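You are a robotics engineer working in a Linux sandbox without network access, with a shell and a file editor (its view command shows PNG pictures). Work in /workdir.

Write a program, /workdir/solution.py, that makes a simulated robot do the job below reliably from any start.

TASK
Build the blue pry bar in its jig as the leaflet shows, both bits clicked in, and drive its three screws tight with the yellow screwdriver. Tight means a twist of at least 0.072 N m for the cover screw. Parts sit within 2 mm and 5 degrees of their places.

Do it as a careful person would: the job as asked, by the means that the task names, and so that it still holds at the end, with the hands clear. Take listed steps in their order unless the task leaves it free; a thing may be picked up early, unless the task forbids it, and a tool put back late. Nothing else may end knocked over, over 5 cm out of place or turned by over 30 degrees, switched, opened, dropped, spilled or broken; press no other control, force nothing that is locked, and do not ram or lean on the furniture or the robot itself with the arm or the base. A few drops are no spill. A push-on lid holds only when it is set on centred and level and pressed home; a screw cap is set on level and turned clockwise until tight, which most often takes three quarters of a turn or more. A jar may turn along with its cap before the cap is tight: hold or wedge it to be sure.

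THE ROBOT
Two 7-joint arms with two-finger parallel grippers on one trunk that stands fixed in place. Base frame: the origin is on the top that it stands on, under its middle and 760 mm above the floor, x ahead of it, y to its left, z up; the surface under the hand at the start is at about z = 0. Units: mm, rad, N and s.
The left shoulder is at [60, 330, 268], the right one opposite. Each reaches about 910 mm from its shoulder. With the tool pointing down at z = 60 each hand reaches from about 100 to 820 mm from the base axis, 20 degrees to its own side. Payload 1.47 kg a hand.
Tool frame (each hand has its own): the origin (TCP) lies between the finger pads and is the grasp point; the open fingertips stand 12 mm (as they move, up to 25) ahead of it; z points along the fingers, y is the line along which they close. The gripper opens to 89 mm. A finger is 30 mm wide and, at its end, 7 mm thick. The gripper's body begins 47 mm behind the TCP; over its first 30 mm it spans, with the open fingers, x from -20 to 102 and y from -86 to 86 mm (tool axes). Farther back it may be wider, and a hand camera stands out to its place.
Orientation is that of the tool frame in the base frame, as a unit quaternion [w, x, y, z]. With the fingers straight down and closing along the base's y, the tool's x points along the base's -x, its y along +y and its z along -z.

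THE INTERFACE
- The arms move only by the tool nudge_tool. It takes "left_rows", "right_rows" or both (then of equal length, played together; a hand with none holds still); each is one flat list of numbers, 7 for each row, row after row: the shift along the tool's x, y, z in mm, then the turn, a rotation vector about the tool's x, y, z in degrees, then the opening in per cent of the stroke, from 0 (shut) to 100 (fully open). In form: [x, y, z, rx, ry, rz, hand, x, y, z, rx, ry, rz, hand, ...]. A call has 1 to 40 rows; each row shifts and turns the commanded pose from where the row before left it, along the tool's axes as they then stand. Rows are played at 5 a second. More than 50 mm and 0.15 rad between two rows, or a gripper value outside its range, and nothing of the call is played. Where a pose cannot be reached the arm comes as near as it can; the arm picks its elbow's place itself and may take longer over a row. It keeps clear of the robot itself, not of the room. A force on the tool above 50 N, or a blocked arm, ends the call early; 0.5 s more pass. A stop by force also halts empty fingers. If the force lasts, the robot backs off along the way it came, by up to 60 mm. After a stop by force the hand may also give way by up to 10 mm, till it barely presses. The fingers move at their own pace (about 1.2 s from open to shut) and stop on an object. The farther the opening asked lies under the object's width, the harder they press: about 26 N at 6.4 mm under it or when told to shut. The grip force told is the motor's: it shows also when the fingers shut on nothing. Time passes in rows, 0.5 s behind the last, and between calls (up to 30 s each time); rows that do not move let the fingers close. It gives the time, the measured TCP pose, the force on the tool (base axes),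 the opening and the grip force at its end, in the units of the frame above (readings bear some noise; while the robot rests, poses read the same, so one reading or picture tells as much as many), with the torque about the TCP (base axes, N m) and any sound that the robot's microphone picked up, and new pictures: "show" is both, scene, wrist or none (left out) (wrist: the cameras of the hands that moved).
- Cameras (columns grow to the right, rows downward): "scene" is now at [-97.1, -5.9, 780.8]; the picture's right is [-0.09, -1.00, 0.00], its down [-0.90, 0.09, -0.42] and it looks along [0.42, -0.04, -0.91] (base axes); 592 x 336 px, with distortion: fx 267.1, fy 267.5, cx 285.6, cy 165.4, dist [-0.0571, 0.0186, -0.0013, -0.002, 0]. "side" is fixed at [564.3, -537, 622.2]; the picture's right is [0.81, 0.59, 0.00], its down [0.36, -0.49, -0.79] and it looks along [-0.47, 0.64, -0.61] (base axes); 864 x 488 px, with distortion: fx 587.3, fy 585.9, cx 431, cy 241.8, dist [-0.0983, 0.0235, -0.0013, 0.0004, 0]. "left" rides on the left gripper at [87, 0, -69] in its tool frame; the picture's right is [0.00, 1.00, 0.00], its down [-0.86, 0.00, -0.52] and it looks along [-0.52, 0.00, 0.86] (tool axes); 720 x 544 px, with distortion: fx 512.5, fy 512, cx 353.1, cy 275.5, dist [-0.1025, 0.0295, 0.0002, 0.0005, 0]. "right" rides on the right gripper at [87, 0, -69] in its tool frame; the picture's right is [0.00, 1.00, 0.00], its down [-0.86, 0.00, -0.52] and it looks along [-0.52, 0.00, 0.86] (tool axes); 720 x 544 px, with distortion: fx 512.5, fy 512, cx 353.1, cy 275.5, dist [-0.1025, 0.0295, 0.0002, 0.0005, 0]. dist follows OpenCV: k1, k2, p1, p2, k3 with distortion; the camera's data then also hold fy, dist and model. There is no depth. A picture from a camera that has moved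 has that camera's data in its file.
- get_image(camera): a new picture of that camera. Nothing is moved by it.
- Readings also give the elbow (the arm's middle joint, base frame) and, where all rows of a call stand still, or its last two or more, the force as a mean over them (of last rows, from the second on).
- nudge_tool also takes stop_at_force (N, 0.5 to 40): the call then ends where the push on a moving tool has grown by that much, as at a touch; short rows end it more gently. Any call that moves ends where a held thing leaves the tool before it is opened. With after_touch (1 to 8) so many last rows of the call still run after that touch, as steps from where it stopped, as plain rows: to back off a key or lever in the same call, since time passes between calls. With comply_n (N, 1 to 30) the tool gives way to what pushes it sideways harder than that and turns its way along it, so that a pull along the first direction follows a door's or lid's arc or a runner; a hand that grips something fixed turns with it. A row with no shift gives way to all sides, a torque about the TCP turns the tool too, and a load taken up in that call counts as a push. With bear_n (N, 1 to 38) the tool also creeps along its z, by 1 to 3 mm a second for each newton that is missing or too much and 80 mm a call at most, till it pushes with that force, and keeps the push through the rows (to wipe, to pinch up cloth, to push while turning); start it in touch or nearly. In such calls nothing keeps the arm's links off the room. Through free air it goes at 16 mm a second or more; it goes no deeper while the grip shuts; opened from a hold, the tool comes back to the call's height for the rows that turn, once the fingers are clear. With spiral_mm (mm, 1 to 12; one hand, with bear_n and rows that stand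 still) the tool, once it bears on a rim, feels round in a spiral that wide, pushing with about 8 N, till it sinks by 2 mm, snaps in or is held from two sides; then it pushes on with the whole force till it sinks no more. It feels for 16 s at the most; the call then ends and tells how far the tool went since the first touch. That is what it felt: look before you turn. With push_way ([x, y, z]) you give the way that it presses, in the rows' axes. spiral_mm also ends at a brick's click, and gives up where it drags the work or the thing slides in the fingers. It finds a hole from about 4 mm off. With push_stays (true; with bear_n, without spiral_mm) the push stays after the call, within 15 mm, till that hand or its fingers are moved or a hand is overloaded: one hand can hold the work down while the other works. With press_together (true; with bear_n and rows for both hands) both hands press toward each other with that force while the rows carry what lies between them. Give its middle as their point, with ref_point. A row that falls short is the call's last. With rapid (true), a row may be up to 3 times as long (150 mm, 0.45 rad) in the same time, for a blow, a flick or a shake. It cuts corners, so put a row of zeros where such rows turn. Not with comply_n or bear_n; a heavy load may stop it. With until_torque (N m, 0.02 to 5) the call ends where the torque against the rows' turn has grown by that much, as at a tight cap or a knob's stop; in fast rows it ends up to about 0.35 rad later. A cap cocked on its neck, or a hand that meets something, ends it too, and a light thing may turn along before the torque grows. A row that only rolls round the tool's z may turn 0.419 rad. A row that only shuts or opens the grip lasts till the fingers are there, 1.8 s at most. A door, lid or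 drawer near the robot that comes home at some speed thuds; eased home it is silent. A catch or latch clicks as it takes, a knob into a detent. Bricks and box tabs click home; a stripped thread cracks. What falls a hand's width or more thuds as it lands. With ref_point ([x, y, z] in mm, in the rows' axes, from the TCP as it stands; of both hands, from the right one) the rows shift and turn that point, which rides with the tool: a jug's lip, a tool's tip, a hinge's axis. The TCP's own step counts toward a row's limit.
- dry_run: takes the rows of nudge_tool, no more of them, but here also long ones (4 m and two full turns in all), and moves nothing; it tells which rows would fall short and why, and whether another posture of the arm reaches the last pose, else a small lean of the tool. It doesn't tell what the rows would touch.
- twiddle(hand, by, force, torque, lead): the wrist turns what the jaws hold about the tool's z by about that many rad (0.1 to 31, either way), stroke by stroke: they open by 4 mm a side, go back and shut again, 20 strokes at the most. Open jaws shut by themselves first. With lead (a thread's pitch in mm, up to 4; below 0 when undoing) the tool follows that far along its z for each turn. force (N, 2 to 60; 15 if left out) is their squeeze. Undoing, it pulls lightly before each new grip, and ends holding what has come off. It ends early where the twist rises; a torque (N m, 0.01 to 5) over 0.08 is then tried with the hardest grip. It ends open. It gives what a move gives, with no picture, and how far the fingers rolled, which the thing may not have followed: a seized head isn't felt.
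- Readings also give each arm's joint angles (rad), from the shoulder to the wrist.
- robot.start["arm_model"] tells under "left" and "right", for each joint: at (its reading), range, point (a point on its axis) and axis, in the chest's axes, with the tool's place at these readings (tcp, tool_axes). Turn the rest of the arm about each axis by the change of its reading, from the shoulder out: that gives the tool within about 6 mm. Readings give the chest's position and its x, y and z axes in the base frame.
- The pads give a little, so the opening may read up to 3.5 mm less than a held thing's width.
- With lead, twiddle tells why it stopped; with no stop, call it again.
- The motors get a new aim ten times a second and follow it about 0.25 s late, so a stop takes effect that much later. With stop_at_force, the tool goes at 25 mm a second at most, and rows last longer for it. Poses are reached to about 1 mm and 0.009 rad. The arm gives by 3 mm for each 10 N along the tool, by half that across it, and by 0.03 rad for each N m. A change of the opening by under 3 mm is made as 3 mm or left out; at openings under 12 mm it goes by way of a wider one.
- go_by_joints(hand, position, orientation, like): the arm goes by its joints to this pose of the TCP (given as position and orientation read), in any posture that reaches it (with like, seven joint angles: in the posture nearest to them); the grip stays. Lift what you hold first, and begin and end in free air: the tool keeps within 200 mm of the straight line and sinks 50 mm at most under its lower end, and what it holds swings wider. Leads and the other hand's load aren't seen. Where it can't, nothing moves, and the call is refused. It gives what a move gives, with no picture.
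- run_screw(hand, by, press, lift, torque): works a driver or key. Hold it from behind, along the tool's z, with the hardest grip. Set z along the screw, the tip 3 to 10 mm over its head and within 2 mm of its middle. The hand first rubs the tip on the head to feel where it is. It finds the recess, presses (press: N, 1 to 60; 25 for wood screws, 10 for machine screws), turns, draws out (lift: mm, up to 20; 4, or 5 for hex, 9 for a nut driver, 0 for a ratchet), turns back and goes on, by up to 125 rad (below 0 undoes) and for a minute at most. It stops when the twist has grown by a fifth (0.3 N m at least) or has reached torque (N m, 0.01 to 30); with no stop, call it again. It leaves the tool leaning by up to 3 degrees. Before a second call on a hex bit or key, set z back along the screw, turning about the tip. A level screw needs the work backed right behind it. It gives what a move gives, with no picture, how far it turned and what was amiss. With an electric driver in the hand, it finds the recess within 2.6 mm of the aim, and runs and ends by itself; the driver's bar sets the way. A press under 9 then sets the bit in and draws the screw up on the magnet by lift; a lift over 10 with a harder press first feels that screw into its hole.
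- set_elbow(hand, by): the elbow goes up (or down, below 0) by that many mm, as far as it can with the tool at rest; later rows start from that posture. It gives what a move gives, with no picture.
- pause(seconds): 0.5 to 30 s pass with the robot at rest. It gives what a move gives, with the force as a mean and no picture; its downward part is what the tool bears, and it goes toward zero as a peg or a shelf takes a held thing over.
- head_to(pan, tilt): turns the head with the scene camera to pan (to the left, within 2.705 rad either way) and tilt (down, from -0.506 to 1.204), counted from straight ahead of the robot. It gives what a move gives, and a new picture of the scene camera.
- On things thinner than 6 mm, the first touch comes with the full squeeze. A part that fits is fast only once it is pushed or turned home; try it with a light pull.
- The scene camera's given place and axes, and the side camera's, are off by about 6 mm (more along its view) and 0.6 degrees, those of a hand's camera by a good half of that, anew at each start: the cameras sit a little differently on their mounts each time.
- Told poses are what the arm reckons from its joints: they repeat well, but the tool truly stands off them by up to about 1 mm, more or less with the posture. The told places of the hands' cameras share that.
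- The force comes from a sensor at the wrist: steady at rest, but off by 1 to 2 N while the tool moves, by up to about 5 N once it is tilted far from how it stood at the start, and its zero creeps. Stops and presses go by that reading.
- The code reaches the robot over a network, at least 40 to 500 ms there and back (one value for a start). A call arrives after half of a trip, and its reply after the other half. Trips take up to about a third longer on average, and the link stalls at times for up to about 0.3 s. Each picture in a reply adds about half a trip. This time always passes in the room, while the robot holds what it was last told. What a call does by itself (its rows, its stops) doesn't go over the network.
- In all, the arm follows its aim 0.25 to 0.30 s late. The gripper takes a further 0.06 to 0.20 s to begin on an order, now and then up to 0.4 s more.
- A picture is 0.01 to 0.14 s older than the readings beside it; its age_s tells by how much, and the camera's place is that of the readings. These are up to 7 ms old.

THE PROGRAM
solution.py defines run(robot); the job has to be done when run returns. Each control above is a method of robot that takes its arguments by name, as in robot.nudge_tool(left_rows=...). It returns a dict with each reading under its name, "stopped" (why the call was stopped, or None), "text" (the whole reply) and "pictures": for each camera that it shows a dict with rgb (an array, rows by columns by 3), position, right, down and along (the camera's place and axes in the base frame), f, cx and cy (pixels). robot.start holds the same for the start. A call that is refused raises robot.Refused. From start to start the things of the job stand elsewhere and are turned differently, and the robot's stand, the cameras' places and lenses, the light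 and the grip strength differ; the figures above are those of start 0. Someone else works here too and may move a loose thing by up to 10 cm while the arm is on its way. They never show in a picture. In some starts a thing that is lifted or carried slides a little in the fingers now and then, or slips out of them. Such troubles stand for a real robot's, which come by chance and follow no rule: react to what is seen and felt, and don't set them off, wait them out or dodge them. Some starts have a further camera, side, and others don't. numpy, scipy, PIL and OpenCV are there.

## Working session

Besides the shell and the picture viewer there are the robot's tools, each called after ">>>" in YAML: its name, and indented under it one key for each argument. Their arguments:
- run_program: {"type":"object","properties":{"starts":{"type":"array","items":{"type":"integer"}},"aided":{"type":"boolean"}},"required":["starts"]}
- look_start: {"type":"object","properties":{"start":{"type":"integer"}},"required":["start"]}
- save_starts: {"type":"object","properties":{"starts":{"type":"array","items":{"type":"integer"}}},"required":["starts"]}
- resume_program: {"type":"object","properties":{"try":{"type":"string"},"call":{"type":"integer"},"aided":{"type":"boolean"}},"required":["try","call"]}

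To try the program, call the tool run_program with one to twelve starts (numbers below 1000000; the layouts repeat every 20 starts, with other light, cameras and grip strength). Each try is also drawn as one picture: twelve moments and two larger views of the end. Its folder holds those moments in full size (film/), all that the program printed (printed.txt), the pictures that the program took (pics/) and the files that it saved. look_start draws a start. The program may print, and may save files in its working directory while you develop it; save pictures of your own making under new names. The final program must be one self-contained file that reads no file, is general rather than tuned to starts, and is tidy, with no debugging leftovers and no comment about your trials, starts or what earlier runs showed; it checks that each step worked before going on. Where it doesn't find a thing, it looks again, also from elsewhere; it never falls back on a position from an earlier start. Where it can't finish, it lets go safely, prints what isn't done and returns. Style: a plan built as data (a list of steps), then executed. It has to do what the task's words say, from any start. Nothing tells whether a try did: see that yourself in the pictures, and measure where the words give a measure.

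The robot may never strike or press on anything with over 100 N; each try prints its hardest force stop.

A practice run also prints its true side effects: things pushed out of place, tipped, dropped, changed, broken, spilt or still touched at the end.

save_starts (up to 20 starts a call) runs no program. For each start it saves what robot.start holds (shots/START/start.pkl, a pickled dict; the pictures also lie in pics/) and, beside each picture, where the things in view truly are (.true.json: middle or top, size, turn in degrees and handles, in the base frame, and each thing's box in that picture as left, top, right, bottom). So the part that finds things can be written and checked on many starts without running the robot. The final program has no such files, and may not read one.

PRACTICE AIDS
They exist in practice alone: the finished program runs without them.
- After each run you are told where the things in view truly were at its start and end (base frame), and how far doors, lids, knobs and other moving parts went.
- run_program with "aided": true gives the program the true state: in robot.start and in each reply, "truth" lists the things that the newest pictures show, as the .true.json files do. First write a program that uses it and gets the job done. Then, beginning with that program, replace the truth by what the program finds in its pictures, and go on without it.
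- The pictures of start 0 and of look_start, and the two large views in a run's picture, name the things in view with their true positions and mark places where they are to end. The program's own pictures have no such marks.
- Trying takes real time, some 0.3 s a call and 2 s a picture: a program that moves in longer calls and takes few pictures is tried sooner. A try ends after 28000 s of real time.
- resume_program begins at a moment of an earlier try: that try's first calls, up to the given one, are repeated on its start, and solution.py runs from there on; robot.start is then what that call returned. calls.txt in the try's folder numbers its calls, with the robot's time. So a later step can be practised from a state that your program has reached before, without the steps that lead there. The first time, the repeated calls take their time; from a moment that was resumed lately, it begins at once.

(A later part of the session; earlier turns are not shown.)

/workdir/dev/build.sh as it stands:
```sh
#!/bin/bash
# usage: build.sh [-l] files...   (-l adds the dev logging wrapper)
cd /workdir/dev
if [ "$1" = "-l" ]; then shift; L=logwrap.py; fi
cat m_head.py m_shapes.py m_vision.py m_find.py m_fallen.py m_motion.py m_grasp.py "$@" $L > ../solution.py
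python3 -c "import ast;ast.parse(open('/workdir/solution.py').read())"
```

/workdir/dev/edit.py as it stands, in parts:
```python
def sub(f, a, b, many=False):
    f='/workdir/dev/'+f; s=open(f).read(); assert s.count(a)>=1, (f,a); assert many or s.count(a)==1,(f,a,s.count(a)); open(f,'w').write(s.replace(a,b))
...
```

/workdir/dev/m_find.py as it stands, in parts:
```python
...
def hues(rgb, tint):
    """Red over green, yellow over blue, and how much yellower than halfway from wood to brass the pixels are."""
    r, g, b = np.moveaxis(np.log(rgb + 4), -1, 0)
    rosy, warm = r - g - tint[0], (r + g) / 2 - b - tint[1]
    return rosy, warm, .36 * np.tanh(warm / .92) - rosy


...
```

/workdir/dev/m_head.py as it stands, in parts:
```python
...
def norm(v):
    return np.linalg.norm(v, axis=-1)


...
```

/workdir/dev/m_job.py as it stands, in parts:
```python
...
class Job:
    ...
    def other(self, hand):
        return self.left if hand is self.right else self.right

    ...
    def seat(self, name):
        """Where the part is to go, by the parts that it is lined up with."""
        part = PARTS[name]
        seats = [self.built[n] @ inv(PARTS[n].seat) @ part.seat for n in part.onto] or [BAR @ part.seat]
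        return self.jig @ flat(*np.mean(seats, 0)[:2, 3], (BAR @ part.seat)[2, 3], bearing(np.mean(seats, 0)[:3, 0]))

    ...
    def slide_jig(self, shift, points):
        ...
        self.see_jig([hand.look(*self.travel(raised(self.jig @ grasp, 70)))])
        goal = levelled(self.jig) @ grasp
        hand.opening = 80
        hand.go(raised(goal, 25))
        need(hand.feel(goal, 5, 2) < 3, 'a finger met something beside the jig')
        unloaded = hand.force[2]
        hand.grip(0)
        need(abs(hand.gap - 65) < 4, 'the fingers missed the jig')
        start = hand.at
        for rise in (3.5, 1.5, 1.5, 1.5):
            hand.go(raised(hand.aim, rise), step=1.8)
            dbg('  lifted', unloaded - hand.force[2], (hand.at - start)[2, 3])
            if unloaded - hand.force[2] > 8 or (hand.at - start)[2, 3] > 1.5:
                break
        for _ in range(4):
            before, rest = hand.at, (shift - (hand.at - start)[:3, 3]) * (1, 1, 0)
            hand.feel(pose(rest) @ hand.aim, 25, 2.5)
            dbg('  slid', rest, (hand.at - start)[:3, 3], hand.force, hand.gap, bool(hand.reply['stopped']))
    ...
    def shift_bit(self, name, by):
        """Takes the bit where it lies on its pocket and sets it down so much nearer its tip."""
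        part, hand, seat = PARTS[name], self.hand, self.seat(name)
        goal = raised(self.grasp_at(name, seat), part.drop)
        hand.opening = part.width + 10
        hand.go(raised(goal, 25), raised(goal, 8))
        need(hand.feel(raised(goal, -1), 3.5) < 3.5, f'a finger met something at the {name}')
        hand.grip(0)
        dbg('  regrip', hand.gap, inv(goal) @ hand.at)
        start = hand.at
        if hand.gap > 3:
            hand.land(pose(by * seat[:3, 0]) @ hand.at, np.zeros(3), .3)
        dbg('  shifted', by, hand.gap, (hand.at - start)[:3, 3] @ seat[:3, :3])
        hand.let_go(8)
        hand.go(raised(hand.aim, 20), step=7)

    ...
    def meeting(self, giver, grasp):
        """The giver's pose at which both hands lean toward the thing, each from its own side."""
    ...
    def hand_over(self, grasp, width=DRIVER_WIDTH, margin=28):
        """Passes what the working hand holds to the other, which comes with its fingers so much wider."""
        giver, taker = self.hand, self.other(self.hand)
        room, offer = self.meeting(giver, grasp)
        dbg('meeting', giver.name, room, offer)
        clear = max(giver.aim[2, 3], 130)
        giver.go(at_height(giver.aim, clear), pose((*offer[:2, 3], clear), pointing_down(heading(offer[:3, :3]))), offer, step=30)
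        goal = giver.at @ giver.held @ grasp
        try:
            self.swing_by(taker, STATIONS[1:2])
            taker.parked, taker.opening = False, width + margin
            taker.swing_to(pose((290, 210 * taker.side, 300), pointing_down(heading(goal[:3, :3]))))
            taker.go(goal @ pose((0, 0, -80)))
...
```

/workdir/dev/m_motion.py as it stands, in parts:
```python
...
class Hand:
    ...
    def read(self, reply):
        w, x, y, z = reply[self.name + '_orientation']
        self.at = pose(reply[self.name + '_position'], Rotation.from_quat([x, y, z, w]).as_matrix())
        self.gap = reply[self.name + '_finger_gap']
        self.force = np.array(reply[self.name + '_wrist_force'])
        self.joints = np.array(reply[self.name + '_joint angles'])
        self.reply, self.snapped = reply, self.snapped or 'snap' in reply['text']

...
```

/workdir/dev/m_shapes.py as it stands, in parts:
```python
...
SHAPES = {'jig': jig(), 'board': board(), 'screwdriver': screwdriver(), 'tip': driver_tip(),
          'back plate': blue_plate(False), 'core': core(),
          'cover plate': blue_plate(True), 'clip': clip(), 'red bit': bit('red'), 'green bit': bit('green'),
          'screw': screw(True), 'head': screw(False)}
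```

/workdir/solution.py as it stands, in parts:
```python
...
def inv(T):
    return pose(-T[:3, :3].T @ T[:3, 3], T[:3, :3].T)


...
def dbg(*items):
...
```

```bash
cd /workdir; cat dev/m_vision.py dev/m_find.py
```

```text
# ---------------------------------------------------------------- fitting shapes to pictures

def moved(T, x):
    """T shifted by x[:3] and turned by x[3:], both along its own axes."""
    return T @ pose(x[:3], turn(x[3:6]))


def pick(image, uv):
    """The image's values at these pixel places."""
    grid = uv.reshape(-1, uv.shape[-2], 2).astype(np.float32)
    rows = [cv2.remap(image, g[..., 0], g[..., 1], cv2.INTER_LINEAR) for g in np.array_split(grid, 1 + len(grid) // 30000)]
    return np.concatenate(rows).reshape(uv.shape[:-1] + image.shape[2:])


class View:
    """One picture of a hand's camera, with the poses of the camera and of the tool."""

    def __init__(self, picture, tool, gap, mount, tint):
        self.rgb, self.tool, self.gap, self.tint = picture['rgb'], tool, gap, tint
        self.camera = tool @ mount
        self.focus = np.array([picture['f'], picture.get('fy', picture['f'])], float)
        self.centre = np.array([picture['cx'], picture['cy']], float)
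        self.dist = np.array(picture.get('dist', np.zeros(5)), float)
        self.size = np.array(self.rgb.shape[1::-1])
        self.smooth = cv2.GaussianBlur(self.rgb.astype(np.float32), (0, 0), .7)
        self.blinds = [(fingers(gap), tool)]
        self.cache = {}

    def project(self, points, camera=None):
        q = carry(inv(self.camera if camera is None else camera), points)
        x, y = (np.clip(q[..., i] / np.maximum(q[..., 2], 1e-3), -1.5, 1.5) for i in (0, 1))
        k1, k2, p1, p2, k3 = self.dist
        r = x * x + y * y
        g = 1 + r * (k1 + r * (k2 + r * k3))
        bent = np.stack([x * g + 2 * p1 * x * y + p2 * (r + 2 * x * x), y * g + p1 * (r + 2 * y * y) + 2 * p2 * x * y], -1)
        return bent * self.focus + self.centre

    def sees(self, points, others=(), slack=.35):
        """Which points lie in the picture with neither a finger nor one of the other (shape, pose) before them."""
        uv = self.project(points)
        seen = ((uv > 4) & (uv < self.size - 5)).all(-1)
        for shape, T in [*self.blinds, *others]:
            start, eye = carry(inv(T), points), carry(inv(T), self.camera[:3, 3])
            for planes in shape.solids:
                height = start @ planes[:, :3].T + planes[:, 3]
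                rate = eye @ planes[:, :3].T + planes[:, 3] - height
                cross = -(height + slack) / np.where(abs(rate) < 1e-9, 1e-9, rate)
                enter = np.where(rate <= -1e-9, cross, 0).max(1).clip(0)
                leave = np.where(rate > -1e-9, cross, 1).min(1)
                seen &= leave <= enter
        return seen

    def edges(self, shape, T, others=()):
        """The points and tangents, in the shape's frame, of the edges that show when it stands at T."""
        e = shape.edges
        sight = unit(carry(inv(T), self.camera[:3, 3]) - e[:, :3])
        a, b = (sight * e[:, 6:9]).sum(1) > 0, (sight * e[:, 9:12]).sum(1) > 0
        e = e[((a != b) | (a & b & (e[:, 12] > 0))) & (abs((sight * e[:, 3:6]).sum(1)) < .97)]
        if len(e):
            e = e[self.sees(carry(T, e[:, :3]), [(shape, T), *others])]
        return e[:, :3], e[:, 3:6]

    def normals(self, T, points, tangents):
        uv = self.project(carry(T, points))
        along = unit(self.project(carry(T, points + .1 * tangents)) - uv)
        return uv, np.c_[-along[:, 1], along[:, 0]]

    def seek(self, uv, normals, reach):
        """How far along each normal the picture's nearest strong edge lies, and how strong it is."""
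        s = steps(reach + 1, .5)
        line = uv[:, None] + normals[:, None] * s[None, :, None]
        across = np.c_[normals[:, 1], -normals[:, 0]][:, None]
        profile = sum(pick(self.smooth, line + k * across) for k in (-1, 0, 1)) / 3
        slope = norm(profile[:, 2:] - profile[:, :-2]) / np.sqrt(profile[:, 1:-1].mean(2) + 20) * 11
        peak = (slope[:, 1:-1] >= slope[:, :-2]) & (slope[:, 1:-1] > slope[:, 2:])
        worth = peak * np.sqrt(slope[:, 1:-1]) * np.exp(-.6 * (s[2:-2] / reach) ** 2)
        i, n = worth.argmax(1) + 1, np.arange(len(uv))
        a, b, c = slope[n, i - 1], slope[n, i], slope[n, i + 1]
        return s[i + 1] + (.25 * (a - c) / np.minimum(a - 2 * b + c, -1e-6)).clip(-.5, .5), b * peak.any(1)

    def edge_maps(self, spread):
        """For eight ways that an edge may face, how clearly there is one within so many pixels (0 to 255)."""
        if spread not in self.cache:
            self.cache[spread] = edge_maps(self.smooth, spread)
        return self.cache[spread]

    def colour_map(self, colour):
        if colour not in self.cache:
            maps = colours(self.smooth, self.tint)
            self.cache = {'new': maps['grey'], **maps, **self.cache}
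        return self.cache[colour]

    def open_pixels(self):
        """Where no finger is in the way."""
        if 'open' not in self.cache:
            mask = np.pad(np.ones(self.size[::-1] - 8, np.uint8), 4)
            for shape, T in self.blinds:
                for side in (-1, 1):
                    corners = shape.corners[shape.corners[:, 1] * side > 0]
                    corners = np.c_[corners[:, :2], corners[:, 2].clip(-45)]
                    cv2.fillConvexPoly(mask, cv2.convexHull(self.project(carry(T, corners)).astype(np.int32)), 0)
            self.cache['open'] = mask
        return self.cache['open']

    def search(self, shape, T, offsets, spread, others=()):
        """Of the poses that these offsets make of T, the one whose edges match best, and its score."""
        points, tangents = self.edges(shape, T, others)
        if len(points) < 8:
            return T, 0.
        keep = np.unique(np.linspace(0, len(points) - 1, 160).astype(int))
        points, tangents = points[keep], tangents[keep]
        way = facing(self.normals(T, points, tangents)[1])
        offsets = np.array(offsets, float)
        shifted = np.einsum('kij,nj->kni', turn(offsets[:, 3:]), points) + offsets[:, None, :3]
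        uv = np.rint(self.project(carry(T, shifted))).astype(int).clip(0, self.size - 1)
        score = self.edge_maps(spread)[way, uv[..., 1], uv[..., 0]].mean(1) / 255
        return moved(T, offsets[score.argmax()]), float(score.max())


def facing(normals):
    return np.rint(np.arctan2(normals[:, 1], normals[:, 0]) / np.pi * 8).astype(int) % 8


def edge_maps(image, spread):
    gx, gy = (cv2.Sobel(image, cv2.CV_32F, *d, scale=1 / 8) for d in ((1, 0), (0, 1)))
    gain = 121 / (image.mean(2) + 20)
    xx, xy, yy = ((a * b).sum(2) * gain for a, b in ((gx, gx), (gx, gy), (gy, gy)))
    strength = np.sqrt(xx + yy) + 1e-6
    crest = (strength / cv2.dilate(strength, np.ones((3, 3), np.uint8))) ** 2
    level = strength ** 2 / (strength ** 2 + 9 ** 2) * crest
    maps = []
    for a in np.arange(8) * np.pi / 8:
        agree = ((xx - yy) * np.cos(2 * a) + 2 * xy * np.sin(2 * a)) / strength ** 2
        m = (level * agree.clip(0) ** 2).astype(np.float32)
        if spread:
            disc = cv2.getStructuringElement(cv2.MORPH_ELLIPSE, (2 * spread + 1,) * 2)
            m = cv2.GaussianBlur(cv2.dilate(m, disc), (0, 0), .5 * spread)
        maps.append(np.uint8(255 * m))
    return np.array(maps)


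def offsets(*ranges):
    """All combinations of (reach, step) along x, y, z and about x, y, z; None stands for no change."""
    axes = [steps(*r) if r else [0.] for r in ranges]
    return np.stack(np.meshgrid(*axes, indexing='ij'), -1).reshape(-1, 6)


def solve(residuals, x, sigma, width, rounds=4):
    """Robust Gauss-Newton with a prior of zero mean and these standard deviations on x."""
    for _ in range(rounds):
        r = residuals(x)
        J = np.array([(residuals(x + 1e-3 * d) - r) / 1e-3 for d in np.eye(len(x))]).T
        w = 1 / (1 + (r / width) ** 2) ** 2 / (3 * width) ** 2
        H = J.T @ (J * w[:, None]) + np.diag(sigma ** -2.)
        x = x - np.linalg.solve(H, J.T @ (w * r) + x / sigma ** 2)
    return x


def matches(view, shape, T, reach, others=()):
    """Edge points of the shape at T with the places and normals of the picture's edges next to them."""
    points, tangents = view.edges(shape, T, others)
    if not len(points):
        return points, np.zeros((0, 2)), np.zeros((0, 2)), np.zeros(0)
    uv, normals = view.normals(T, points, tangents)
    away, strength = view.seek(uv, normals, reach)
    found = strength > 7
    return points[found], (uv + normals * away[:, None])[found], normals[found], np.where(found, away, np.inf)


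def shown(views, shape, T, others=(), within=1.):
    """The share of the shape's edges that these pictures show at T, to within so many pixels."""
    aways = [matches(view, shape, T, 2, others)[3] for view in views]
    return float(np.mean([(abs(away) < within).sum() / (len(away) + 5) for away in aways]))


def refine(views, shape, T, sigma, others=(), reaches=(4, 3, 2, 2), start=None):
    """The pose near T that fits the pictures best, and the share of its edges that the last one shows there."""
    x = np.zeros(6)
    if start is not None:
        D = inv(T) @ start
        x = np.r_[D[:3, 3], turn_of(D[:3, :3])]
    for reach in reaches:
        found = [(view, *matches(view, shape, moved(T, x), reach, others)[:3]) for view in views]
        if len(found[-1][1]) < 8:
            return T, 0.

        def residuals(x):
            at = moved(T, x)
            return np.concatenate([((view.project(carry(at, points)) - uv) * normals).sum(1)
                                   for view, points, uv, normals in found])
        x = solve(residuals, x, np.array(sigma, float), max(.7, reach / 2.5))
    return moved(T, x), shown(views[-1:], shape, moved(T, x), others)


def calibrate(views):
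    """The camera's true pose on its hand, from the outline of the open fingers, and how well that was seen."""
    view = copy.copy(views[0])
    view.smooth, view.cache, view.blinds = np.max([v.smooth for v in views], 0), {}, []
    outline = fingers(view.gap)
    outline.solids = []
    T = view.search(outline, view.tool, offsets(*[(12, 1.2)] * 3, None, None, None), 4)[0]
    T, share = refine([view], outline, T, (5, 5, 5, .2, .2, .2), reaches=(6, 4, 3, 2, 2))
    return inv(T) @ view.camera, share


# ---------------------------------------------------------------- finding things

def ramp(v, low, high):
    return ((v - low) / (high - low)).clip(0, 1)


def hues(rgb, tint):
    """Red over green, yellow over blue, and how much yellower than halfway from wood to brass the pixels are."""
    r, g, b = np.moveaxis(np.log(rgb + 4), -1, 0)
    rosy, warm = r - g - tint[0], (r + g) / 2 - b - tint[1]
    return rosy, warm, .36 * np.tanh(warm / .92) - rosy


def tint_of(views):
    """The camera's colour cast, from pictures of the dark bench with the wooden board on it."""
    rgb = np.vstack([v.smooth[:340:3, ::3].reshape(-1, 3) for v in views])
    tint = np.median(hues(rgb, (.1, .2))[:2], 1)
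    rosy, warm, brassy = hues(rgb, tint)
    wood = (warm > .4) & (abs(brassy + .05) < .13) & (rgb.max(1) > 100)
    if wood.sum() > 300:
        tint[0] -= np.median(brassy[wood]) + .05
    return tint


def colours(rgb, tint):
    """For each colour's name, how well these pixels show it (0 to 1)."""
    rosy, warm, brassy = hues(rgb, tint)
    lit = ramp(rgb.max(-1), 30, 55)
    return {'blue': lit * ramp(-warm, .15, .35) * ramp(-rosy, .08, .22),
            'red': lit * ramp(rosy - .5 * warm, .1, .25) * ramp(rosy, .1, .25),
            'green': lit * ramp(-rosy, .06, .16) * ramp(warm, -.2, -.05),
            'yellow': lit * ramp(warm, .35, .6) * ramp(brassy, .03, .08) * ramp(rosy, -.17, -.07),
            'gold': lit * ramp(warm, .15, .35) * ramp(brassy, -.035, .015) * ramp(rosy, -.15, -.05),
            'wood': lit * ramp(warm, .25, .45) * ramp(-brassy, -.04, 0) * ramp(brassy, -.25, -.17),
            'grey': ramp(rgb.max(-1), 50, 85) * ramp(-abs(warm), -.45, -.25) * ramp(-abs(rosy), -.25, -.15)}


def agreement(shares, names):
    """One score from the shares of each group of spots that show their colour."""
    weights = np.array([.4 if name.startswith('not') else 1. for name in names])
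    return np.exp(np.tensordot(weights / weights.sum(), np.log(.1 + .9 * np.array(shares)), 1))


def colour_score(view, shape, T, others=()):
    shares = []
    for name, spots in shape.spots:
        points = carry(T, spots)
        has = colours(pick(view.smooth, view.project(points)[None])[0], view.tint)[name.split()[-1]]
        shares.append(np.where(view.sees(points, others), 1 - has if name.startswith('not') else has, .5).mean())
    return float(agreement(shares, [name for name, _ in shape.spots]))


def plan_view(view, area, z, grain):
    """The picture as seen from straight above on the level z: places, pixels, and which of them are in view."""
    x0, x1, y0, y1 = area
    places = np.stack(np.broadcast_arrays(np.arange(x0, x1, grain)[:, None], np.arange(y0, y1, grain), z), -1)
    coarse = places[::4, ::4]
    seen = view.sees(coarse.reshape(-1, 3)).reshape(coarse.shape[:2]).repeat(4, 0).repeat(4, 1)
    return places, pick(view.smooth, view.project(places)), seen[:places.shape[0], :places.shape[1]]


def distinct(ranked, count, gap, twist=25):
    """The first so many of these (score, pose) that are not near a better one."""
    kept = []
    for score, T in ranked:
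        if all(norm((T - K)[:2, 3]) > gap or angle(T[:3, 0], K[:3, 0]) > twist for _, K in kept):
            kept.append((score, T))
            if len(kept) == count:
                break
    return kept


def by_colour(view, shape, area, level, count):
    """Level poses at which the shape's colours and outline match the picture best."""
    names, spots = zip(*shape.spots)
    reach = norm(np.vstack(spots)[:, :2]).max()
    grain, anchor = (1. if reach > 40 else .5), spots[0][len(spots[0]) // 2]
    places, rgb, seen = plan_view(view, area, level + anchor[2], grain)
    maps, rim = colours(rgb, view.tint), int(2.2 * reach / grain) + 20
    stride = 3 if names[0] == 'blue' else 2
    seeds = np.argwhere((maps[names[0]] * seen)[::stride, ::stride] > .4) * stride
    maps = {name: np.pad(np.where(seen, maps[name.split()[-1]], .5), rim, constant_values=.5) for name in set(names)}
    yaws = np.arange(0, 360, np.degrees(2.5 * grain / reach))

    def cells(seeds, points, yaw):
        return tuple((seeds[:, None] + rim + np.rint(((points - anchor) @ rot('z', yaw).T)[:, :2] / grain).astype(int)).T)
    scores = np.zeros((len(yaws), len(seeds)))
    for i, yaw in enumerate(yaws):
        shares = [maps[name][cells(seeds, points, yaw)].mean(0) for name, points in shape.spots]
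        scores[i] = agreement([1 - has if name.startswith('not') else has for name, has in zip(names, shares)], names)
    outline = shape.edges[(abs(shape.edges[:, 2] - anchor[2]) < 3) & (abs(shape.edges[:, 5]) < .3)]
    outline = outline[::1 + len(outline) // 80]
    edges = np.pad(np.where(seen, edge_maps(rgb, 2) / np.float32(255), .3), ((0, 0), (rim, rim), (rim, rim)), constant_values=.3)
    scores *= scores > .45
    for i, yaw in enumerate(yaws):
        likely = scores[i].nonzero()[0]
        ways = facing((outline[:, 3:6] @ rot('z', yaw).T)[:, :2] * (1, -1))
        scores[i, likely] *= .3 + edges[(ways[:, None], *cells(seeds[likely], outline[:, :3], yaw))].mean(0)
    best = zip(*np.unravel_index(np.argsort(-scores, None)[:1500], scores.shape))
    return distinct(((scores[i, j], flat(*places[tuple(seeds[j])], yaws[i]) @ pose(-anchor)) for i, j in best if scores[i, j]), count, 6)


def settle(view, shape, T, others=(), slack=4., depth=8.):
    """Fits the shape to the picture from a rough pose; gives a score and the pose."""
    centre = shape.corners.mean(0)
    reach = norm(shape.corners - centre).max()
    sight = view.camera[:3, 3] - carry(T, centre)
    pixel = norm(sight) / view.focus[0]
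    spread = int(np.clip(round(slack / pixel / 3), 1, 4))
    step = 1.3 * spread * pixel
    swing = np.degrees(step / reach)
    grid = offsets((slack, step), (slack, step), None, None, None, (min(3 * swing, 12), swing))
    stride = step * norm(sight) / reach
    tries = [view.search(shape, pose(unit(sight) * d) @ T, grid, spread, others)
             for d in (steps(depth, stride) if depth > stride / 2 else [0])]
    start = max(tries, key=lambda t: t[1])[0]
    T, share = refine([view], shape, start, (5, 5, 3, 1.5, 1.5, 5), others, (spread + 2, 3, 2, 2))
    return share * colour_score(view, shape, T, others), T


def adjusted(views, shape, T):
    """The level pose near T that these close pictures show, or T if they show too little of the shape."""
    start = views[-1].search(shape, T, offsets((4, .7), (4, .7), None, None, None, None), 2)[0]
    near, share = refine(views, shape, T, (2, 2, .5, .05, .05, .5), start=start)
    return near if share > .35 else T


def find_shape(view, shape, area, levels, others=()):
    """Poses that the shape may have in the picture, as (score, pose), the best first."""
    rough = [T for z in levels for _, T in by_colour(view, shape, area, z, 5)]
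    return distinct(sorted((settle(view, shape, T, others) for T in rough), key=lambda t: -t[0]), 4, 6)


def find_heads(view, area, levels):
    """Bright, grey discs of the size of a screw's head, as (score, pose) with the head at each of these levels."""
    eye, z = view.camera[:3, 3], np.median(levels)
    grain = max(.3, .6 * (eye[2] - z) / view.focus[0])
    places, rgb, seen = plan_view(view, area, z, grain)
    light = np.log(rgb[..., 2] + 15)
    grey = colours(rgb, view.tint)['grey'].astype(np.float32)
    inner, outer = (cv2.blur(light, (int(width / grain) | 1,) * 2) for width in (6, 13))
    seeds = np.argwhere(seen & (inner > outer + .02))
    if not len(seeds):
        return []

    def ring(image, radius):
        a = np.arange(16) * np.pi / 8
        return pick(image, seeds[:, None, ::-1] + radius / grain * np.c_[np.cos(a), np.sin(a)]).T
    rim, ground = np.maximum(ring(light, 3.1), ring(light, 3.7)), np.minimum(ring(light, 4.7), ring(light, 5.3))
    step = (rim - ground).mean(0)
    even = ramp(step / (rim.std(0) + .02), 1, 7) * ramp(step / (rim.std(0) + ground.std(0) + .03), .5, 3.5)
    recess = ramp(rim.mean(0) - np.sort(ring(light, 1.9), 0)[:5].mean(0), -.12, .1)
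    score = np.zeros_like(light)
    score[tuple(seeds.T)] = np.sqrt(even) * recess * ring(grey, 3.2).mean(0)
    peaks = np.argwhere((score == cv2.dilate(score, np.ones((11, 11), np.uint8))) & (score > .15))
    peaks = peaks[np.argsort(-score[tuple(peaks.T)])[:14]]
    return [(float(score[i, j]), pose(eye + (places[i, j] - eye) * (level - eye[2]) / (z - eye[2]) - 16 * UP))
            for i, j in peaks for level in levels]


def find_board(views, area):
    """The wooden board's score and pose, from where its colour ends."""
    plans = [plan_view(view, area, 8, 3.) for view in views]
    wood = np.max([colours(rgb, view.tint)['wood'] * seen for view, (_, rgb, seen) in zip(views, plans)], 0)
    grid, yaws = offsets((165, 3), (165, 3), None, None, None, None)[:, :3], range(0, 180, 3)
    outside = [(abs(grid @ rot('z', yaw))[:, :2] - (115, 85)).max(1).reshape(111, 111) for yaw in yaws]
    scores = np.array([cv2.filter2D(wood, -1, np.float32((d < 0) * (d > -15)) - .5 * ((d > 0) & (d < 15))) for d in outside])
    k, i, j = np.unravel_index(scores.argmax(), scores.shape)
    T = flat(*plans[0][0][i, j, :2], 0, yaws[k])
    view = min(views, key=lambda view: norm(view.project(T[:3, 3]) - view.centre))
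    return max((settle(view, SHAPES['board'], T @ flat(0, 0, 0, a), slack=6, depth=0) for a in (0, 180)), key=lambda f: f[0])


def bare_bench(views, area):
    """A function that gives how far a point lies from any broad patch that is brighter than the bench in all pictures."""
    plans = [plan_view(view, area, 8, 2.) for view in views]
    light = np.min([np.where(seen, rgb.max(2), 255) for _, rgb, seen in plans], 0)
    taken = cv2.morphologyEx(np.uint8(light > 1.8 * np.percentile(light, 30)), cv2.MORPH_OPEN, np.ones((5, 5), np.uint8))
    distance = 2 * cv2.distanceTransform(1 - taken, cv2.DIST_L2, 3)
    return lambda p: distance[tuple(np.clip((p[:2] - area[::2]) // 2, 0, np.array(taken.shape) - 1).astype(int))]


def find_leaflet(views):
    """The x of the long, straight edge at which the bright leaflet rises behind the work."""
    plans = [plan_view(view, (270, 460, -190, 30), 0, 2.) for view in views]
    light = np.log(np.min([np.where(seen, rgb.mean(2), 255) for _, rgb, seen in plans], 0) + 10)
    return float(plans[0][0][1 + np.percentile(light[2:] - light[:-2], 20, axis=1).argmax(), 0, 0])


def colour_middle(view, colour, T, reach, ys):
    """Where along the x of T the middle of a patch of this colour lies."""
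    xs = steps(reach, .1)
    points = carry(T, [[(x, y, 0) for x in xs] for y in ys])
    has = colours(pick(view.smooth, view.project(points)), view.tint)[colour].sum(0)
    return float(has @ xs / (has.sum() + 1e-6))
```

```bash
cd /workdir; cat > dev/final.sh <<'EOF'
#!/bin/bash
# builds the final solution.py: no dbg lines, no logging wrapper
cd /workdir/dev
cat m_head.py m_shapes.py m_vision.py m_find.py m_fallen.py m_motion.py m_grasp.py m_job.py | grep -v '^ *dbg(' > ../solution.py
python3 -c "import ast;ast.parse(open('/workdir/solution.py').read())" && python3 lint.py ../solution.py
EOF
chmod +x dev/final.sh
cat > dev/lint.py <<'EOF'
import ast, sys, re, builtins
src = open(sys.argv[1]).read(); tree = ast.parse(src)
words = re.findall(r'[A-Za-z_]\w*', src)
from collections import Counter
c = Counter(words)
for node in ast.walk(tree):
    if isinstance(node, (ast.FunctionDef, ast.ClassDef)) and c[node.name] < 2 and node.name not in ('run', '__init__'):
        print('unused def', node.name)
for node in tree.body:
    if isinstance(node, ast.Assign):
        for t in node.targets:
            for n in ast.walk(t):
                if isinstance(n, ast.Name) and c[n.id] < 2: print('unused global', n.id)
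    if isinstance(node, (ast.Import, ast.ImportFrom)):
        for a in node.names:
            n = (a.asname or a.name).split('.')[0]
            if c[n] < 2: print('unused import', n)
glob = {n.id for node in tree.body if isinstance(node, ast.Assign) for t in node.targets for n in ast.walk(t) if isinstance(n, ast.Name)}
glob |= {node.name for node in tree.body if isinstance(node, (ast.FunctionDef, ast.ClassDef))}
glob |= {(a.asname or a.name).split('.')[0] for node in tree.body if isinstance(node, (ast.Import, ast.ImportFrom)) for a in node.names}
def fns(body):
    for n in body:
        if isinstance(n, ast.FunctionDef): yield n
        elif isinstance(n, ast.ClassDef): yield from fns(n.body)
for f in fns(tree.body):
    st = {n.id for n in ast.walk(f) if isinstance(n, ast.Name) and isinstance(n.ctx, ast.Store)}
    ld = {n.id for n in ast.walk(f) if isinstance(n, ast.Name) and isinstance(n.ctx, ast.Load)}
    args = {a.arg for n in ast.walk(f) if isinstance(n, ast.arguments) for a in n.args + n.kwonlyargs + [x for x in (n.vararg, n.kwarg) if x]}
    inner = {n.name for n in ast.walk(f) if isinstance(n, ast.FunctionDef)} | {n.name for n in ast.walk(f) if isinstance(n, ast.ExceptHandler) and n.name}
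    for n in sorted((st | args) - ld - {'_', 'self'}): print('unused local', f.name, n)
    for n in sorted(ld - st - args - inner - glob - set(dir(builtins))): print('UNDEFINED', f.name, n)
attrs = Counter((n.attr, isinstance(n.ctx, ast.Store)) for n in ast.walk(tree) if isinstance(n, ast.Attribute))
for (a, s) in attrs:
    if s and not attrs.get((a, False)): print('attribute never read', a)
print('lines', src.count('\n'), 'longest', max(map(len, src.split('\n'))), 'over 140:', sum(len(l) > 140 for l in src.split('\n')))
EOF
dev/final.sh; grep -n "dbg" solution.py; cat dev/m_fallen.py dev/m_grasp.py
```

```text
unused local tint_of rosy
unused local shift_bit start
unused local hand_over room
lines 2345 longest 149 over 140: 2


# ---------------------------------------------------------------- finding a thing that lies anyhow

def loose(kind, middle, thickness=0, tilts=(90,), roll=6):
    """The thing's shape with the edges of its underside.

    middle is a frame in it whose x runs along it. On level ground that axis has one of the tilts to the vertical,
    and the thing is turned about it by a multiple of roll.
    """
    s = copy.deepcopy(SHAPES[kind])
    s.middle = pose(middle, rot('y', -90) if kind == 'screw' else None)
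    s.length, s.width = np.ptp(carry(inv(s.middle), s.corners), axis=0)[:2]
    s.round = not thickness
    s.rests = np.array([rot('y', tilt - 90) @ rot('x', a) @ s.middle[:3, :3].T for tilt in tilts for a in range(0, 360, roll)])
    s.ups = s.rests[:, 2]
    e = s.edges[(s.edges[:, 2] <= thickness) | (kind == 'clip')] * (1, 1, 1, 1, 1, 1, 1, 1, -1, 1, 1, -1, 1)
    e[:, 2] -= thickness if kind == 'clip' else e[:, 2]
    if s.round:
        s.spots = [(colour, np.unique(spots * abs(s.middle[:3, 0]), axis=0)) for colour, spots in s.spots]
    else:
        s.edges = np.vstack([s.edges, e[(kind != 'core') | (abs(e[:, 0] - 25) > 30) | (abs(e[:, 1]) > 10)]])
    if kind == 'core':
        s.spots = s.spots[::-1]
    if kind == 'screw':
        s.spots = [(colour, np.outer((2, 5, 8, 12, 14.5), UP)) for colour in ('new', 'grey')]
    s.points = s.edges[np.random.default_rng(0).permutation(len(s.edges))[:700], :3]
    return s


LOOSE = {'back plate': loose('back plate', (0, 0, 2), 4, roll=45), 'core': loose('core', (8, 0, 3), 6, roll=90),
         'cover plate': loose('cover plate', (0, 0, 1.5), 3, roll=90), 'clip': loose('clip', (8, 0, 3), 1.2, (82, 90, 98), 90),
         'red bit': loose('red bit', (-2, 0, 0), 0, (0, 90)), 'green bit': loose('green bit', (-2, 0, 0), 0, (0, 90)),
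         'screw': loose('screw', (0, 0, 9), 0, (0, 79.5, 180)), 'screwdriver': loose('screwdriver', (60, 0, 0), 0, (92.5,))}


class Ground:
    """The height of some (shape, pose) over each square mm of the bench, which ends at x = limit.

    taken are points at which no loose thing can have its middle.
    """

    CORNER = np.array([0, -700])

    def __init__(self, things, limit, taken=()):
        self.heights, self.limit, self.taken = np.zeros((600, 1300), np.float32), limit, taken
        for shape, T in things:
            (x0, y0), (x1, y1) = self.cells(np.percentile(carry(T, shape.corners), (0, 100), axis=0)).T
            patch = self.heights[x0:x1 + 1, y0:y1 + 1]
            xy = np.moveaxis(np.mgrid[x0:x1 + 1, y0:y1 + 1], 0, -1) + self.CORNER
            for planes in shape.solids:
                planes = planes @ inv(T)
                rise = np.where(abs(planes[:, 2]) < 1e-6, 1e-6, planes[:, 2])
                z = -(xy @ planes[:, :2].T + planes[:, 3]) / rise
                top = z[..., rise > 0].min(-1)
                np.maximum(patch, top * (top > z[..., rise < 0].max(-1)), out=patch)
        self.lowest, self.highest = (f(self.heights, np.ones((7, 7), np.uint8)) for f in (cv2.erode, cv2.dilate))

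    def cells(self, points):
        return np.moveaxis(np.rint(points[..., :2] - self.CORNER).astype(int).clip(0, (599, 1299)), -1, 0)

    def clearance(self, points, heights=None):
        """How far the lowest of these points stands over the ground."""
        return (points[..., 2] - (self.heights if heights is None else heights)[tuple(self.cells(points))]).min(-1)

    def bears(self, shape, R, p):
        """How well the shape rests on the ground in these poses, neither sunk into it, afloat nor about to topple."""
        points = shape.points[:50] @ R.transpose(0, 2, 1) + p[:, None]
        off = self.clearance(points, self.highest).clip(0) - self.clearance(points, self.lowest).clip(None, 0)
        steady = np.exp(-(np.degrees(np.arccos((R[:, 2] @ shape.ups.T).max(1).clip(-1, 1))) / 8) ** 2)
        cells = tuple(self.cells(points))
        propped = .4 + .3 * ramp((self.highest[cells] - self.lowest[cells]).max(1), 1, 4)
        touching = .4 + .6 * np.exp(-(off / (2.5 + shape.length / 10)) ** 2)
        middles = p + R @ shape.middle[:3, 3]
        free = np.all([middles[:, 0] < self.limit, *(norm(middles - point) > 6 for point in self.taken)], 0)
        return touching * (propped + (1 - propped) * steady) * free


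def favour_new(view, earlier, colour):
    """Makes this colour count mainly where the picture differs from an earlier one that was taken from the same place."""
    ground = carry(view.camera, offsets((.5, .1), (.4, .1), None, None, None, None)[:, :3] + UP) - view.camera[:3, 3]
    ground = view.camera[:3, 3] + ground * (10 - view.camera[2, 3]) / ground[:, 2:]
    warp = cv2.findHomography(earlier.project(ground), view.project(ground))[0]
    then = cv2.warpPerspective(earlier.smooth, warp, view.rgb.shape[1::-1], borderMode=cv2.BORDER_REPLICATE)
    now, then = (np.sqrt(cv2.GaussianBlur(image, (0, 0), .8) + 10) for image in (view.smooth, then))
    then *= np.median(now / then, (0, 1))
    beyond = np.maximum(now - cv2.dilate(then, None), cv2.erode(then, None) - now).clip(0)
    changed = cv2.dilate(ramp(norm(beyond), .5, 1.5), None)
    view.cache[colour] = changed.clip(.1) if colour == 'new' else changed.clip(.35) * view.colour_map(colour)


def at_pixels(image, view, points):
    uv = np.rint(view.project(points)).astype(int).clip(0, view.size - 1)
    return image[uv[..., 1], uv[..., 0]]


def voted(views, score, centres, batch=1000):
    """For each of these points, the mean of score(view, indices) over the pictures that show it."""
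    total, count = np.zeros((2, len(centres)))
    for view in views:
        for first in range(0, len(centres), batch):
            seen = first + at_pixels(view.open_pixels(), view, centres[first:first + batch]).nonzero()[0]
            if len(seen):
                total[seen] += np.sqrt(score(view, seen).clip(0))
                count[seen] += 1
    return (total / (count + .25)) ** 2


def colour_votes(views, shape, R, p):
    def score(view, k):
        shares = []
        for name, spots in shape.spots:
            points = spots[::1 + len(spots) // 9] @ R[k].transpose(0, 2, 1) + p[k, None]
            has = at_pixels(view.colour_map(name.split()[-1]), view, points).mean(1)
            if name in ('red', 'green') and not shape.round:
                has[R[k, 2, 2] < 0] = .6
            shares.append(1 - has if name.startswith('not') else has)
        names = [name for name, _ in shape.spots]
        return np.sqrt(np.min([has for name, has in zip(names, shares) if name == names[0]], 0) * agreement(shares, names))
    return voted(views, score, p + R @ shape.middle[:3, 3], 5000)


def edge_votes(views, shape, R, p, blur):
    edges = shape.edges[np.random.default_rng(0).permutation(len(shape.edges))[:400]]
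    middles = p + R @ shape.middle[:3, 3]
    middle = np.median(middles, 0)

    def score(view, k):
        eye = np.einsum('kji,kj->ki', R[k], view.camera[:3, 3] - p[k])
        a, b = (eye @ n.T >= (edges[:, :3] * n).sum(1) for n in (edges[:, 6:9], edges[:, 9:12]))
        i, j = ((a != b) | (a & b & (edges[:, 12] > 0))).nonzero()
        points, tangents = np.einsum('nij,nkj->kni', R[k[i]], edges[j, :6].reshape(-1, 2, 3))
        uv = view.project(p[k[i]] + points)
        way = facing((view.project(p[k[i]] + points + .1 * tangents) - uv)[:, ::-1] * (-1, 1))
        u, v = np.rint(uv).astype(int).clip(0, view.size - 1).T
        pixel = norm(view.camera[:3, 3] - middle) / view.focus[0]
        maps = view.edge_maps(int(np.clip(round(blur / pixel), 1, 6)))
        value = maps[way, v, u] / 255 - maps[(way + 4) % 8, v, u] / 510
        return np.bincount(i, value, len(k)) / (np.bincount(i, minlength=len(k)) + 3)
    return voted(views, score, middles)


def evolve(views, shape, R, p, ground):
    """Scores these poses, varies the best of each kind and scores again, ever more finely; gives (score, pose)."""
    rng, (along, middle) = np.random.default_rng(0), shape.middle[:3, [0, 3]].T
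    swing = 115 / np.where(abs(along) > .5, shape.width, shape.length)
    for blur in np.sqrt(shape.length / 16) * np.array([1.3, 1.1, .9, .7, .6, .5, .4, .3]):
        order = np.argsort(-edge_votes(views, shape, R, p, blur) * colour_votes(views, shape, R, p) * ground.bears(shape, R, p))
        kinds = np.c_[3 * (p + R @ middle) / shape.length, 1.5 * R @ along, R[:, 2, 2] * (not shape.round)]
        counts, best = {}, []
        for k in order[:6000]:
            key = tuple(np.rint(kinds[k]))
            counts[key] = counts.get(key, 0) + 1
            if counts[key] <= 8 and len(best) < 250:
                best.append((counts[key], k))
        leaders = [pose(p[k], R[k]) for count, k in best if count == 1]
        R, p = (a[[k for _, k in best]].repeat(16, 0) for a in (R, p))
        noise = rng.normal(0, blur, (len(p), 6)) * (rng.random((len(p), 6)) < .6)
        noise[::4] = 0
        noise[::4, :3] = R[::4] @ along * rng.normal(0, shape.length / 12, (len(p) // 4, 1))
        noise[::16] = 0
        varied = R @ turn(noise[:, 3:] * swing)
        R, p = varied, p + 1.3 * noise[:, :3] + (R - varied) @ middle
    flips = [] if shape.round else [shape.middle @ pose(R=rot(axis, 180)) @ inv(shape.middle) for axis in 'xyz']
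    leaders = leaders[:14] + [T @ flip for T in leaders[:2] for flip in flips]
    leaders += [steadied(shape, T) for T in leaders[:3] + leaders[14:]]
    sigma = np.r_[2, 2, 2, swing.clip(0, 2)]
    fits = sorted((fitted(views, shape, T, sigma, ground) for T in leaders), key=lambda f: -f[0])
    for _ in range(2):
        fits = sorted(fits + [fitted(views, shape, T, 2 * sigma, ground) for _, T in fits[:2]], key=lambda f: -f[0])
    return fits


def steadied(shape, T):
    """T turned about the thing's middle into the nearest of the ways in which it rests on level ground."""
    up, middle = shape.ups[(shape.ups @ T[2, :3]).argmax()], shape.middle[:3, 3]
    return T @ pose(middle, turn(unit(np.cross(up, T[2, :3])) * angle(up, T[2, :3]))) @ pose(-middle)


def fitted(views, shape, T, sigma, ground):
    """The pose near T that fits those of the pictures that show it, with its score."""
    views = [view for view in views if view.sees(carry(T, shape.middle[None, :3, 3]))[0]]
    T = refine(views, shape, T, sigma, reaches=(3, 2, 2))[0] if views else T
    R, p = T[None, :3, :3], T[None, :3, 3]
    share = voted(views, lambda view, _: np.array([shown([view], shape, T, within=1.2)]), p + R @ shape.middle[:3, 3])
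    return float((share * colour_votes(views, shape, R, p) * ground.bears(shape, R, p))[0]), T


def rummage(views, shape, area, ground, count=150000):
    """Poses of any tilt that the thing may have in these pictures, as (score, pose), the best first."""
    rng, (colour, spots) = np.random.default_rng(0), shape.spots[0]
    cells = np.stack(np.meshgrid(np.arange(*area[:2], 2.), np.arange(*area[2:], 2.), np.arange(2, 56, 3.)), -1).reshape(-1, 3)
    cells = cells[abs(ground.clearance(cells[:, None], ground.lowest) - 18) < 22]
    likely = voted(views, lambda view, k: at_pixels(view.colour_map(colour), view, cells[k]), cells, 20000) ** 5 + 1e-12
    angles = rng.uniform(0, 360, count), rng.normal(0, 1200 / shape.length, count), rng.uniform(0, 360, count)
    R = Rotation.from_euler('xyz', np.transpose(angles), degrees=True).as_matrix() @ shape.middle[:3, :3].T
    R[::2] = turn(np.outer(angles[2][::2], UP)) @ rng.choice(shape.rests, count // 2)
    p = cells[rng.choice(len(cells), count, p=likely / likely.sum())] + rng.uniform(-1, 1, (count, 3))
    p -= np.einsum('kij,kj->ki', R, spots[rng.integers(len(spots), size=count)])
    scores = [colour_votes(views, shape, *some) * ground.bears(shape, *some) for some in zip(np.split(R, 10), np.split(p, 10))]
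    best = np.argsort(-np.concatenate(scores))[:count // 5]
    return evolve(views, shape, R[best], p[best], ground)


# ---------------------------------------------------------------- gripping a thing that lies anyhow

Grip = namedtuple('Grip', 'thing tool width margin bite usual grounded')
FINGER_RIM = np.array([(x, 0, 0) for x in steps(15, 1.5)] + [(x, 0, z) for x in (-15, 15) for z in np.arange(-30, 0, 1.5)])


def squared(shape, T, y):
    """The pose of a round thing, turned about its axis till its y is nearest to this direction."""
    axis, y = shape.middle[:3, 0], y @ T[:3, :3]
    return T @ pose(R=turn(shape.round * axis * bearing((y[1], np.cross((0, 1, 0), y) @ axis))))


@lru_cache
def hand_points(width, margin):
    """Points that the hand takes up as it shuts on this width, from so much wider; the origin is at the fingertips."""
    xs = np.linspace(-1, 1, 13) * (14 + margin / 3)
    profile = [(y, z) for z, thick in ((0, 7), (-8, 13.5), (-20, 13.5), (-36, 30)) for y in np.linspace(-1, thick + margin / 1.5, 8)]
    return np.array([(x, side * (width / 2 + y), z) for x in xs for y, z in profile for side in (-1, 1)]
                    + [(x, y, -66) for x in range(-20, 105, 10) for y in range(-85, 86, 10)])


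def between_pads(shape, T):
    """For the thing at T in the fingertips' frame: how deep the pads take it, and its least and greatest y there."""
    points = carry(T, shape.points)
    x, y, z = points[(abs(points[:, 0]) < 15) & ((points[:, 2] < 0) | (not shape.round))].T
    if not len(x):
        return -np.inf, 0, 0
    deep = np.minimum(14.5 - abs(x), -1.5 - z)
    return min(deep[abs(y - side) < .25].max() for side in (y.min(), y.max())), y.min(), y.max()


def fingertip_poses(shape, T, part):
    """Where the fingertips might go, as (the thing's pose, theirs, whether the part is usually held so)."""
    M = T @ shape.middle
    yaws = bearing(M[:3, 0]) + np.arange(0, 360, 90 if abs(M[2, 0]) < .8 else 30)
    step = max(1, shape.length / 25)
    for yaw in yaws:
        S = squared(shape, T, pointing_down(yaw + 180)[:, 1])
        for lean in (-15, 0, 20, 40):
            for x in steps(15 + shape.length / 3, step):
                F = pose(M[:3, 3], pointing_down(yaw, lean)) @ pose((x, 0, 0))
                points = carry(inv(F) @ T, shape.points)
                zs = points[abs(points[:, 0]) < 15, 2]
                for z in {min(zs.min() + 7, zs.max() + 2), zs.max() + 2} if len(zs) else ():
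                    yield S, F @ pose((0, 0, z)), False
        if part and S[2, 2] > .75 and (part.kind == 'screw' or yaw == yaws[0]):
            for x in np.arange(*part.span, step):
                for flip in (0, 180):
                    yield S, S @ pose((x, 0, part.hold[1]), pointing_down(flip)), True


def grips(shape, T, part, ground):
    """Each way to grip the thing at T with the hand clear of the ground."""
    over = ground.clearance(carry(T, shape.points))
    T = raised(T, -over * (abs(over) < 1.5))
    for S, F, usual in fingertip_poses(shape, T, part):
        bite, low, high = between_pads(shape, inv(F) @ T)
        if bite < .3 or high - low > 62:
            continue
        F = F @ pose((0, (low + high) / 2, 0))
        for margin in (12, 6):
            back = np.r_[0:5:.5, 5:12, 12:30:3]
            blocked = ground.clearance(carry(F, hand_points(round(high - low), margin)) - back[:, None, None] * F[:3, 2]) < 0
            if blocked[-1]:
                continue
            back = back[back > back[blocked].max(initial=-1)][0]
            bite, first, last = between_pads(shape, raised(inv(F) @ T, back))
            if bite > .3 and last - first > high - low - 5:
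                tool = F @ pose((0, 0, -max(0, back - 1) - finger_reach(last - first)))
                yield Grip(S, tool, last - first, margin, bite, usual, back > 0 and bite < 3)


def second_grasp(part, held, width):
    """The usual grasp, moved clear of the fingers that have the part on its side or upside down; else None."""
    screw = part.kind == 'screw'
    if 'bit' in part.kind or angle(held[:3, 2], -UP) < (65 if screw else 100):
        return None
    x, _, z = carry(inv(held), FINGER_RIM + finger_reach(width) * UP).T
    xs, depth = np.arange(*part.span), part.hold[1] - 1.5 * screw
    clear = np.hypot((abs(x - xs[:, None]) - 15).clip(0), (depth - z).clip(0)).min(1) > (1.3 if screw else 4)
    if clear.any():
        return pose((min(xs[clear], key=lambda x: abs(x - part.hold[0])), 0, depth + finger_reach(part.width)), FLIP)


def strokes(shape, T, ground):
    """Each way for the shut fingers to push the thing toward open ground, as (worth, the tool's first pose, the push)."""
    points = carry(T, shape.points[:200])
    patch = offsets((21, 3), (21, 3), None, None, None, None)[:, :3] + points.mean(0)
    for way, length, (yaw, deep, wide) in product(range(0, 360, 15), (15, 30), ((0, 15, 7), (90, 7, 15))):
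        frame, R = flat(*points.mean(0)[:2], 0, way), pointing_down(way + yaw)
        shifts = np.outer(np.linspace(0, length, 10), frame[:3, 0])[:, None]
        struck = (ground.clearance((points + shifts)[..., None, :]) < -2).any(0).mean()
        heights = ground.heights[tuple(ground.cells(patch + shifts[-1]))]
        crowded = (heights > heights[len(patch) // 2] + 2).mean()
        x, y, z = carry(inv(frame), points).T
        for side in steps(shape.length / 2 + 8, 2 + shape.length / 12):
            ahead = abs(y - side) < wide - 2
            if ahead.any():
                start = carry(frame, (x[ahead].min() - deep - 3, side, 0))
                floor = .8 - ground.clearance(start + hand_points(0, 3) @ R.T + shifts).min()
                catch = z[ahead & (x < x[ahead].min() + 5)].max() - floor
                if catch > 1.8:
                    worth = 2 * min(catch, 5) + 5 * ahead.mean() - 20 * struck - 30 * crowded
                    yield worth, pose(start + (floor + finger_reach(0)) * UP, R), shifts[-1, 0]
```

```bash
cd /workdir; python3 - <<'EOF'
exec(open('dev/edit.py').read())
sub('dev/m_find.py', "    rosy, warm, brassy = hues(rgb, tint)\n    wood =", "    _, warm, brassy = hues(rgb, tint)\n    wood =")
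sub('dev/m_job.py', "        start = hand.at\n        if hand.gap > 3:", "        if hand.gap > 3:")
sub('dev/m_job.py', "        dbg('  shifted', by, hand.gap, (hand.at - start)[:3, 3] @ seat[:3, :3])\n", "        dbg('  shifted', by, hand.gap, inv(goal) @ hand.at)\n")
sub('dev/m_job.py', "        room, offer = self.meeting(giver, grasp)\n        dbg('meeting', giver.name, room, offer)", "        offer = self.meeting(giver, grasp)[1]\n        dbg('meeting', giver.name, offer)")
EOF
cat dev/edit.py; dev/final.sh; awk 'length > 140' solution.py; tar czf bak/dev_2140.tgz dev; dev/build.sh -l m_job.py
```

```text
def sub(f, a, b, many=False):
    f='/workdir/dev/'+f; s=open(f).read(); assert s.count(a)>=1, (f,a); assert many or s.count(a)==1,(f,a,s.count(a)); open(f,'w').write(s.replace(a,b))
def between(f, a, b, new):
    f='/workdir/dev/'+f; s=open(f).read(); i=s.index(a); j=s.index(b,i+1) if b else len(s); open(f,'w').write(s[:i]+new+s[j:])
unused local tint_of rosy
unused local shift_bit start
unused local hand_over room
lines 2345 longest 149 over 140: 2
                      norm(other) - np.interp(self.side * other[1], (-32, 0, 15, 70), (186, 169, 169, 144)) - np.interp(tcp[2], (105, 210), (0, 28)),
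        shape, sigma = (SHAPES['head'], (3, 3, 3, .01, .01, .01)) if round_ else (part.shape, (3, 3, 3, 1, 3 if part.width > 20 else .01, 3))
Traceback (most recent call last):
  File "<stdin>", line 2, in <module>
  File "<string>", line 2, in sub
FileNotFoundError: [Errno 2] No such file or directory: '/workdir/dev/dev/m_find.py'
```

```bash
cd /workdir; python3 - <<'EOF'
exec(open('dev/edit.py').read())
sub('m_find.py', "    rosy, warm, brassy = hues(rgb, tint)\n    wood =", "    _, warm, brassy = hues(rgb, tint)\n    wood =")
sub('m_job.py', "        start = hand.at\n        if hand.gap > 3:", "        if hand.gap > 3:")
sub('m_job.py', "        dbg('  shifted', by, hand.gap, (hand.at - start)[:3, 3] @ seat[:3, :3])\n", "        dbg('  shifted', by, hand.gap, inv(goal) @ hand.at)\n")
sub('m_job.py', "        room, offer = self.meeting(giver, grasp)\n        dbg('meeting', giver.name, room, offer)", "        offer = self.meeting(giver, grasp)[1]\n        dbg('meeting', giver.name, offer)")
sub('m_motion.py', """                      norm(other) - np.interp(self.side * other[1], (-32, 0, 15, 70), (186, 169, 169, 144)) - np.interp(tcp[2], (105, 210), (0, 28)),
""", """                      norm(other) - np.interp(self.side * other[1], (-32, 0, 15, 70), (186, 169, 169, 144))
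                      - np.interp(tcp[2], (105, 210), (0, 28)),
""")
sub('m_job.py', """        shape, sigma = (SHAPES['head'], (3, 3, 3, .01, .01, .01)) if round_ else (part.shape, (3, 3, 3, 1, 3 if part.width > 20 else .01, 3))
""", """        shape = SHAPES['head'] if round_ else part.shape
        sigma = (3, 3, 3, .01, .01, .01) if round_ else (3, 3, 3, 1, 3 if part.width > 20 else .01, 3)
""")
EOF
dev/final.sh; tar czf bak/dev_2140.tgz dev; dev/build.sh -l m_job.py
```

```text
lines 2346 longest 140 over 140: 0
```

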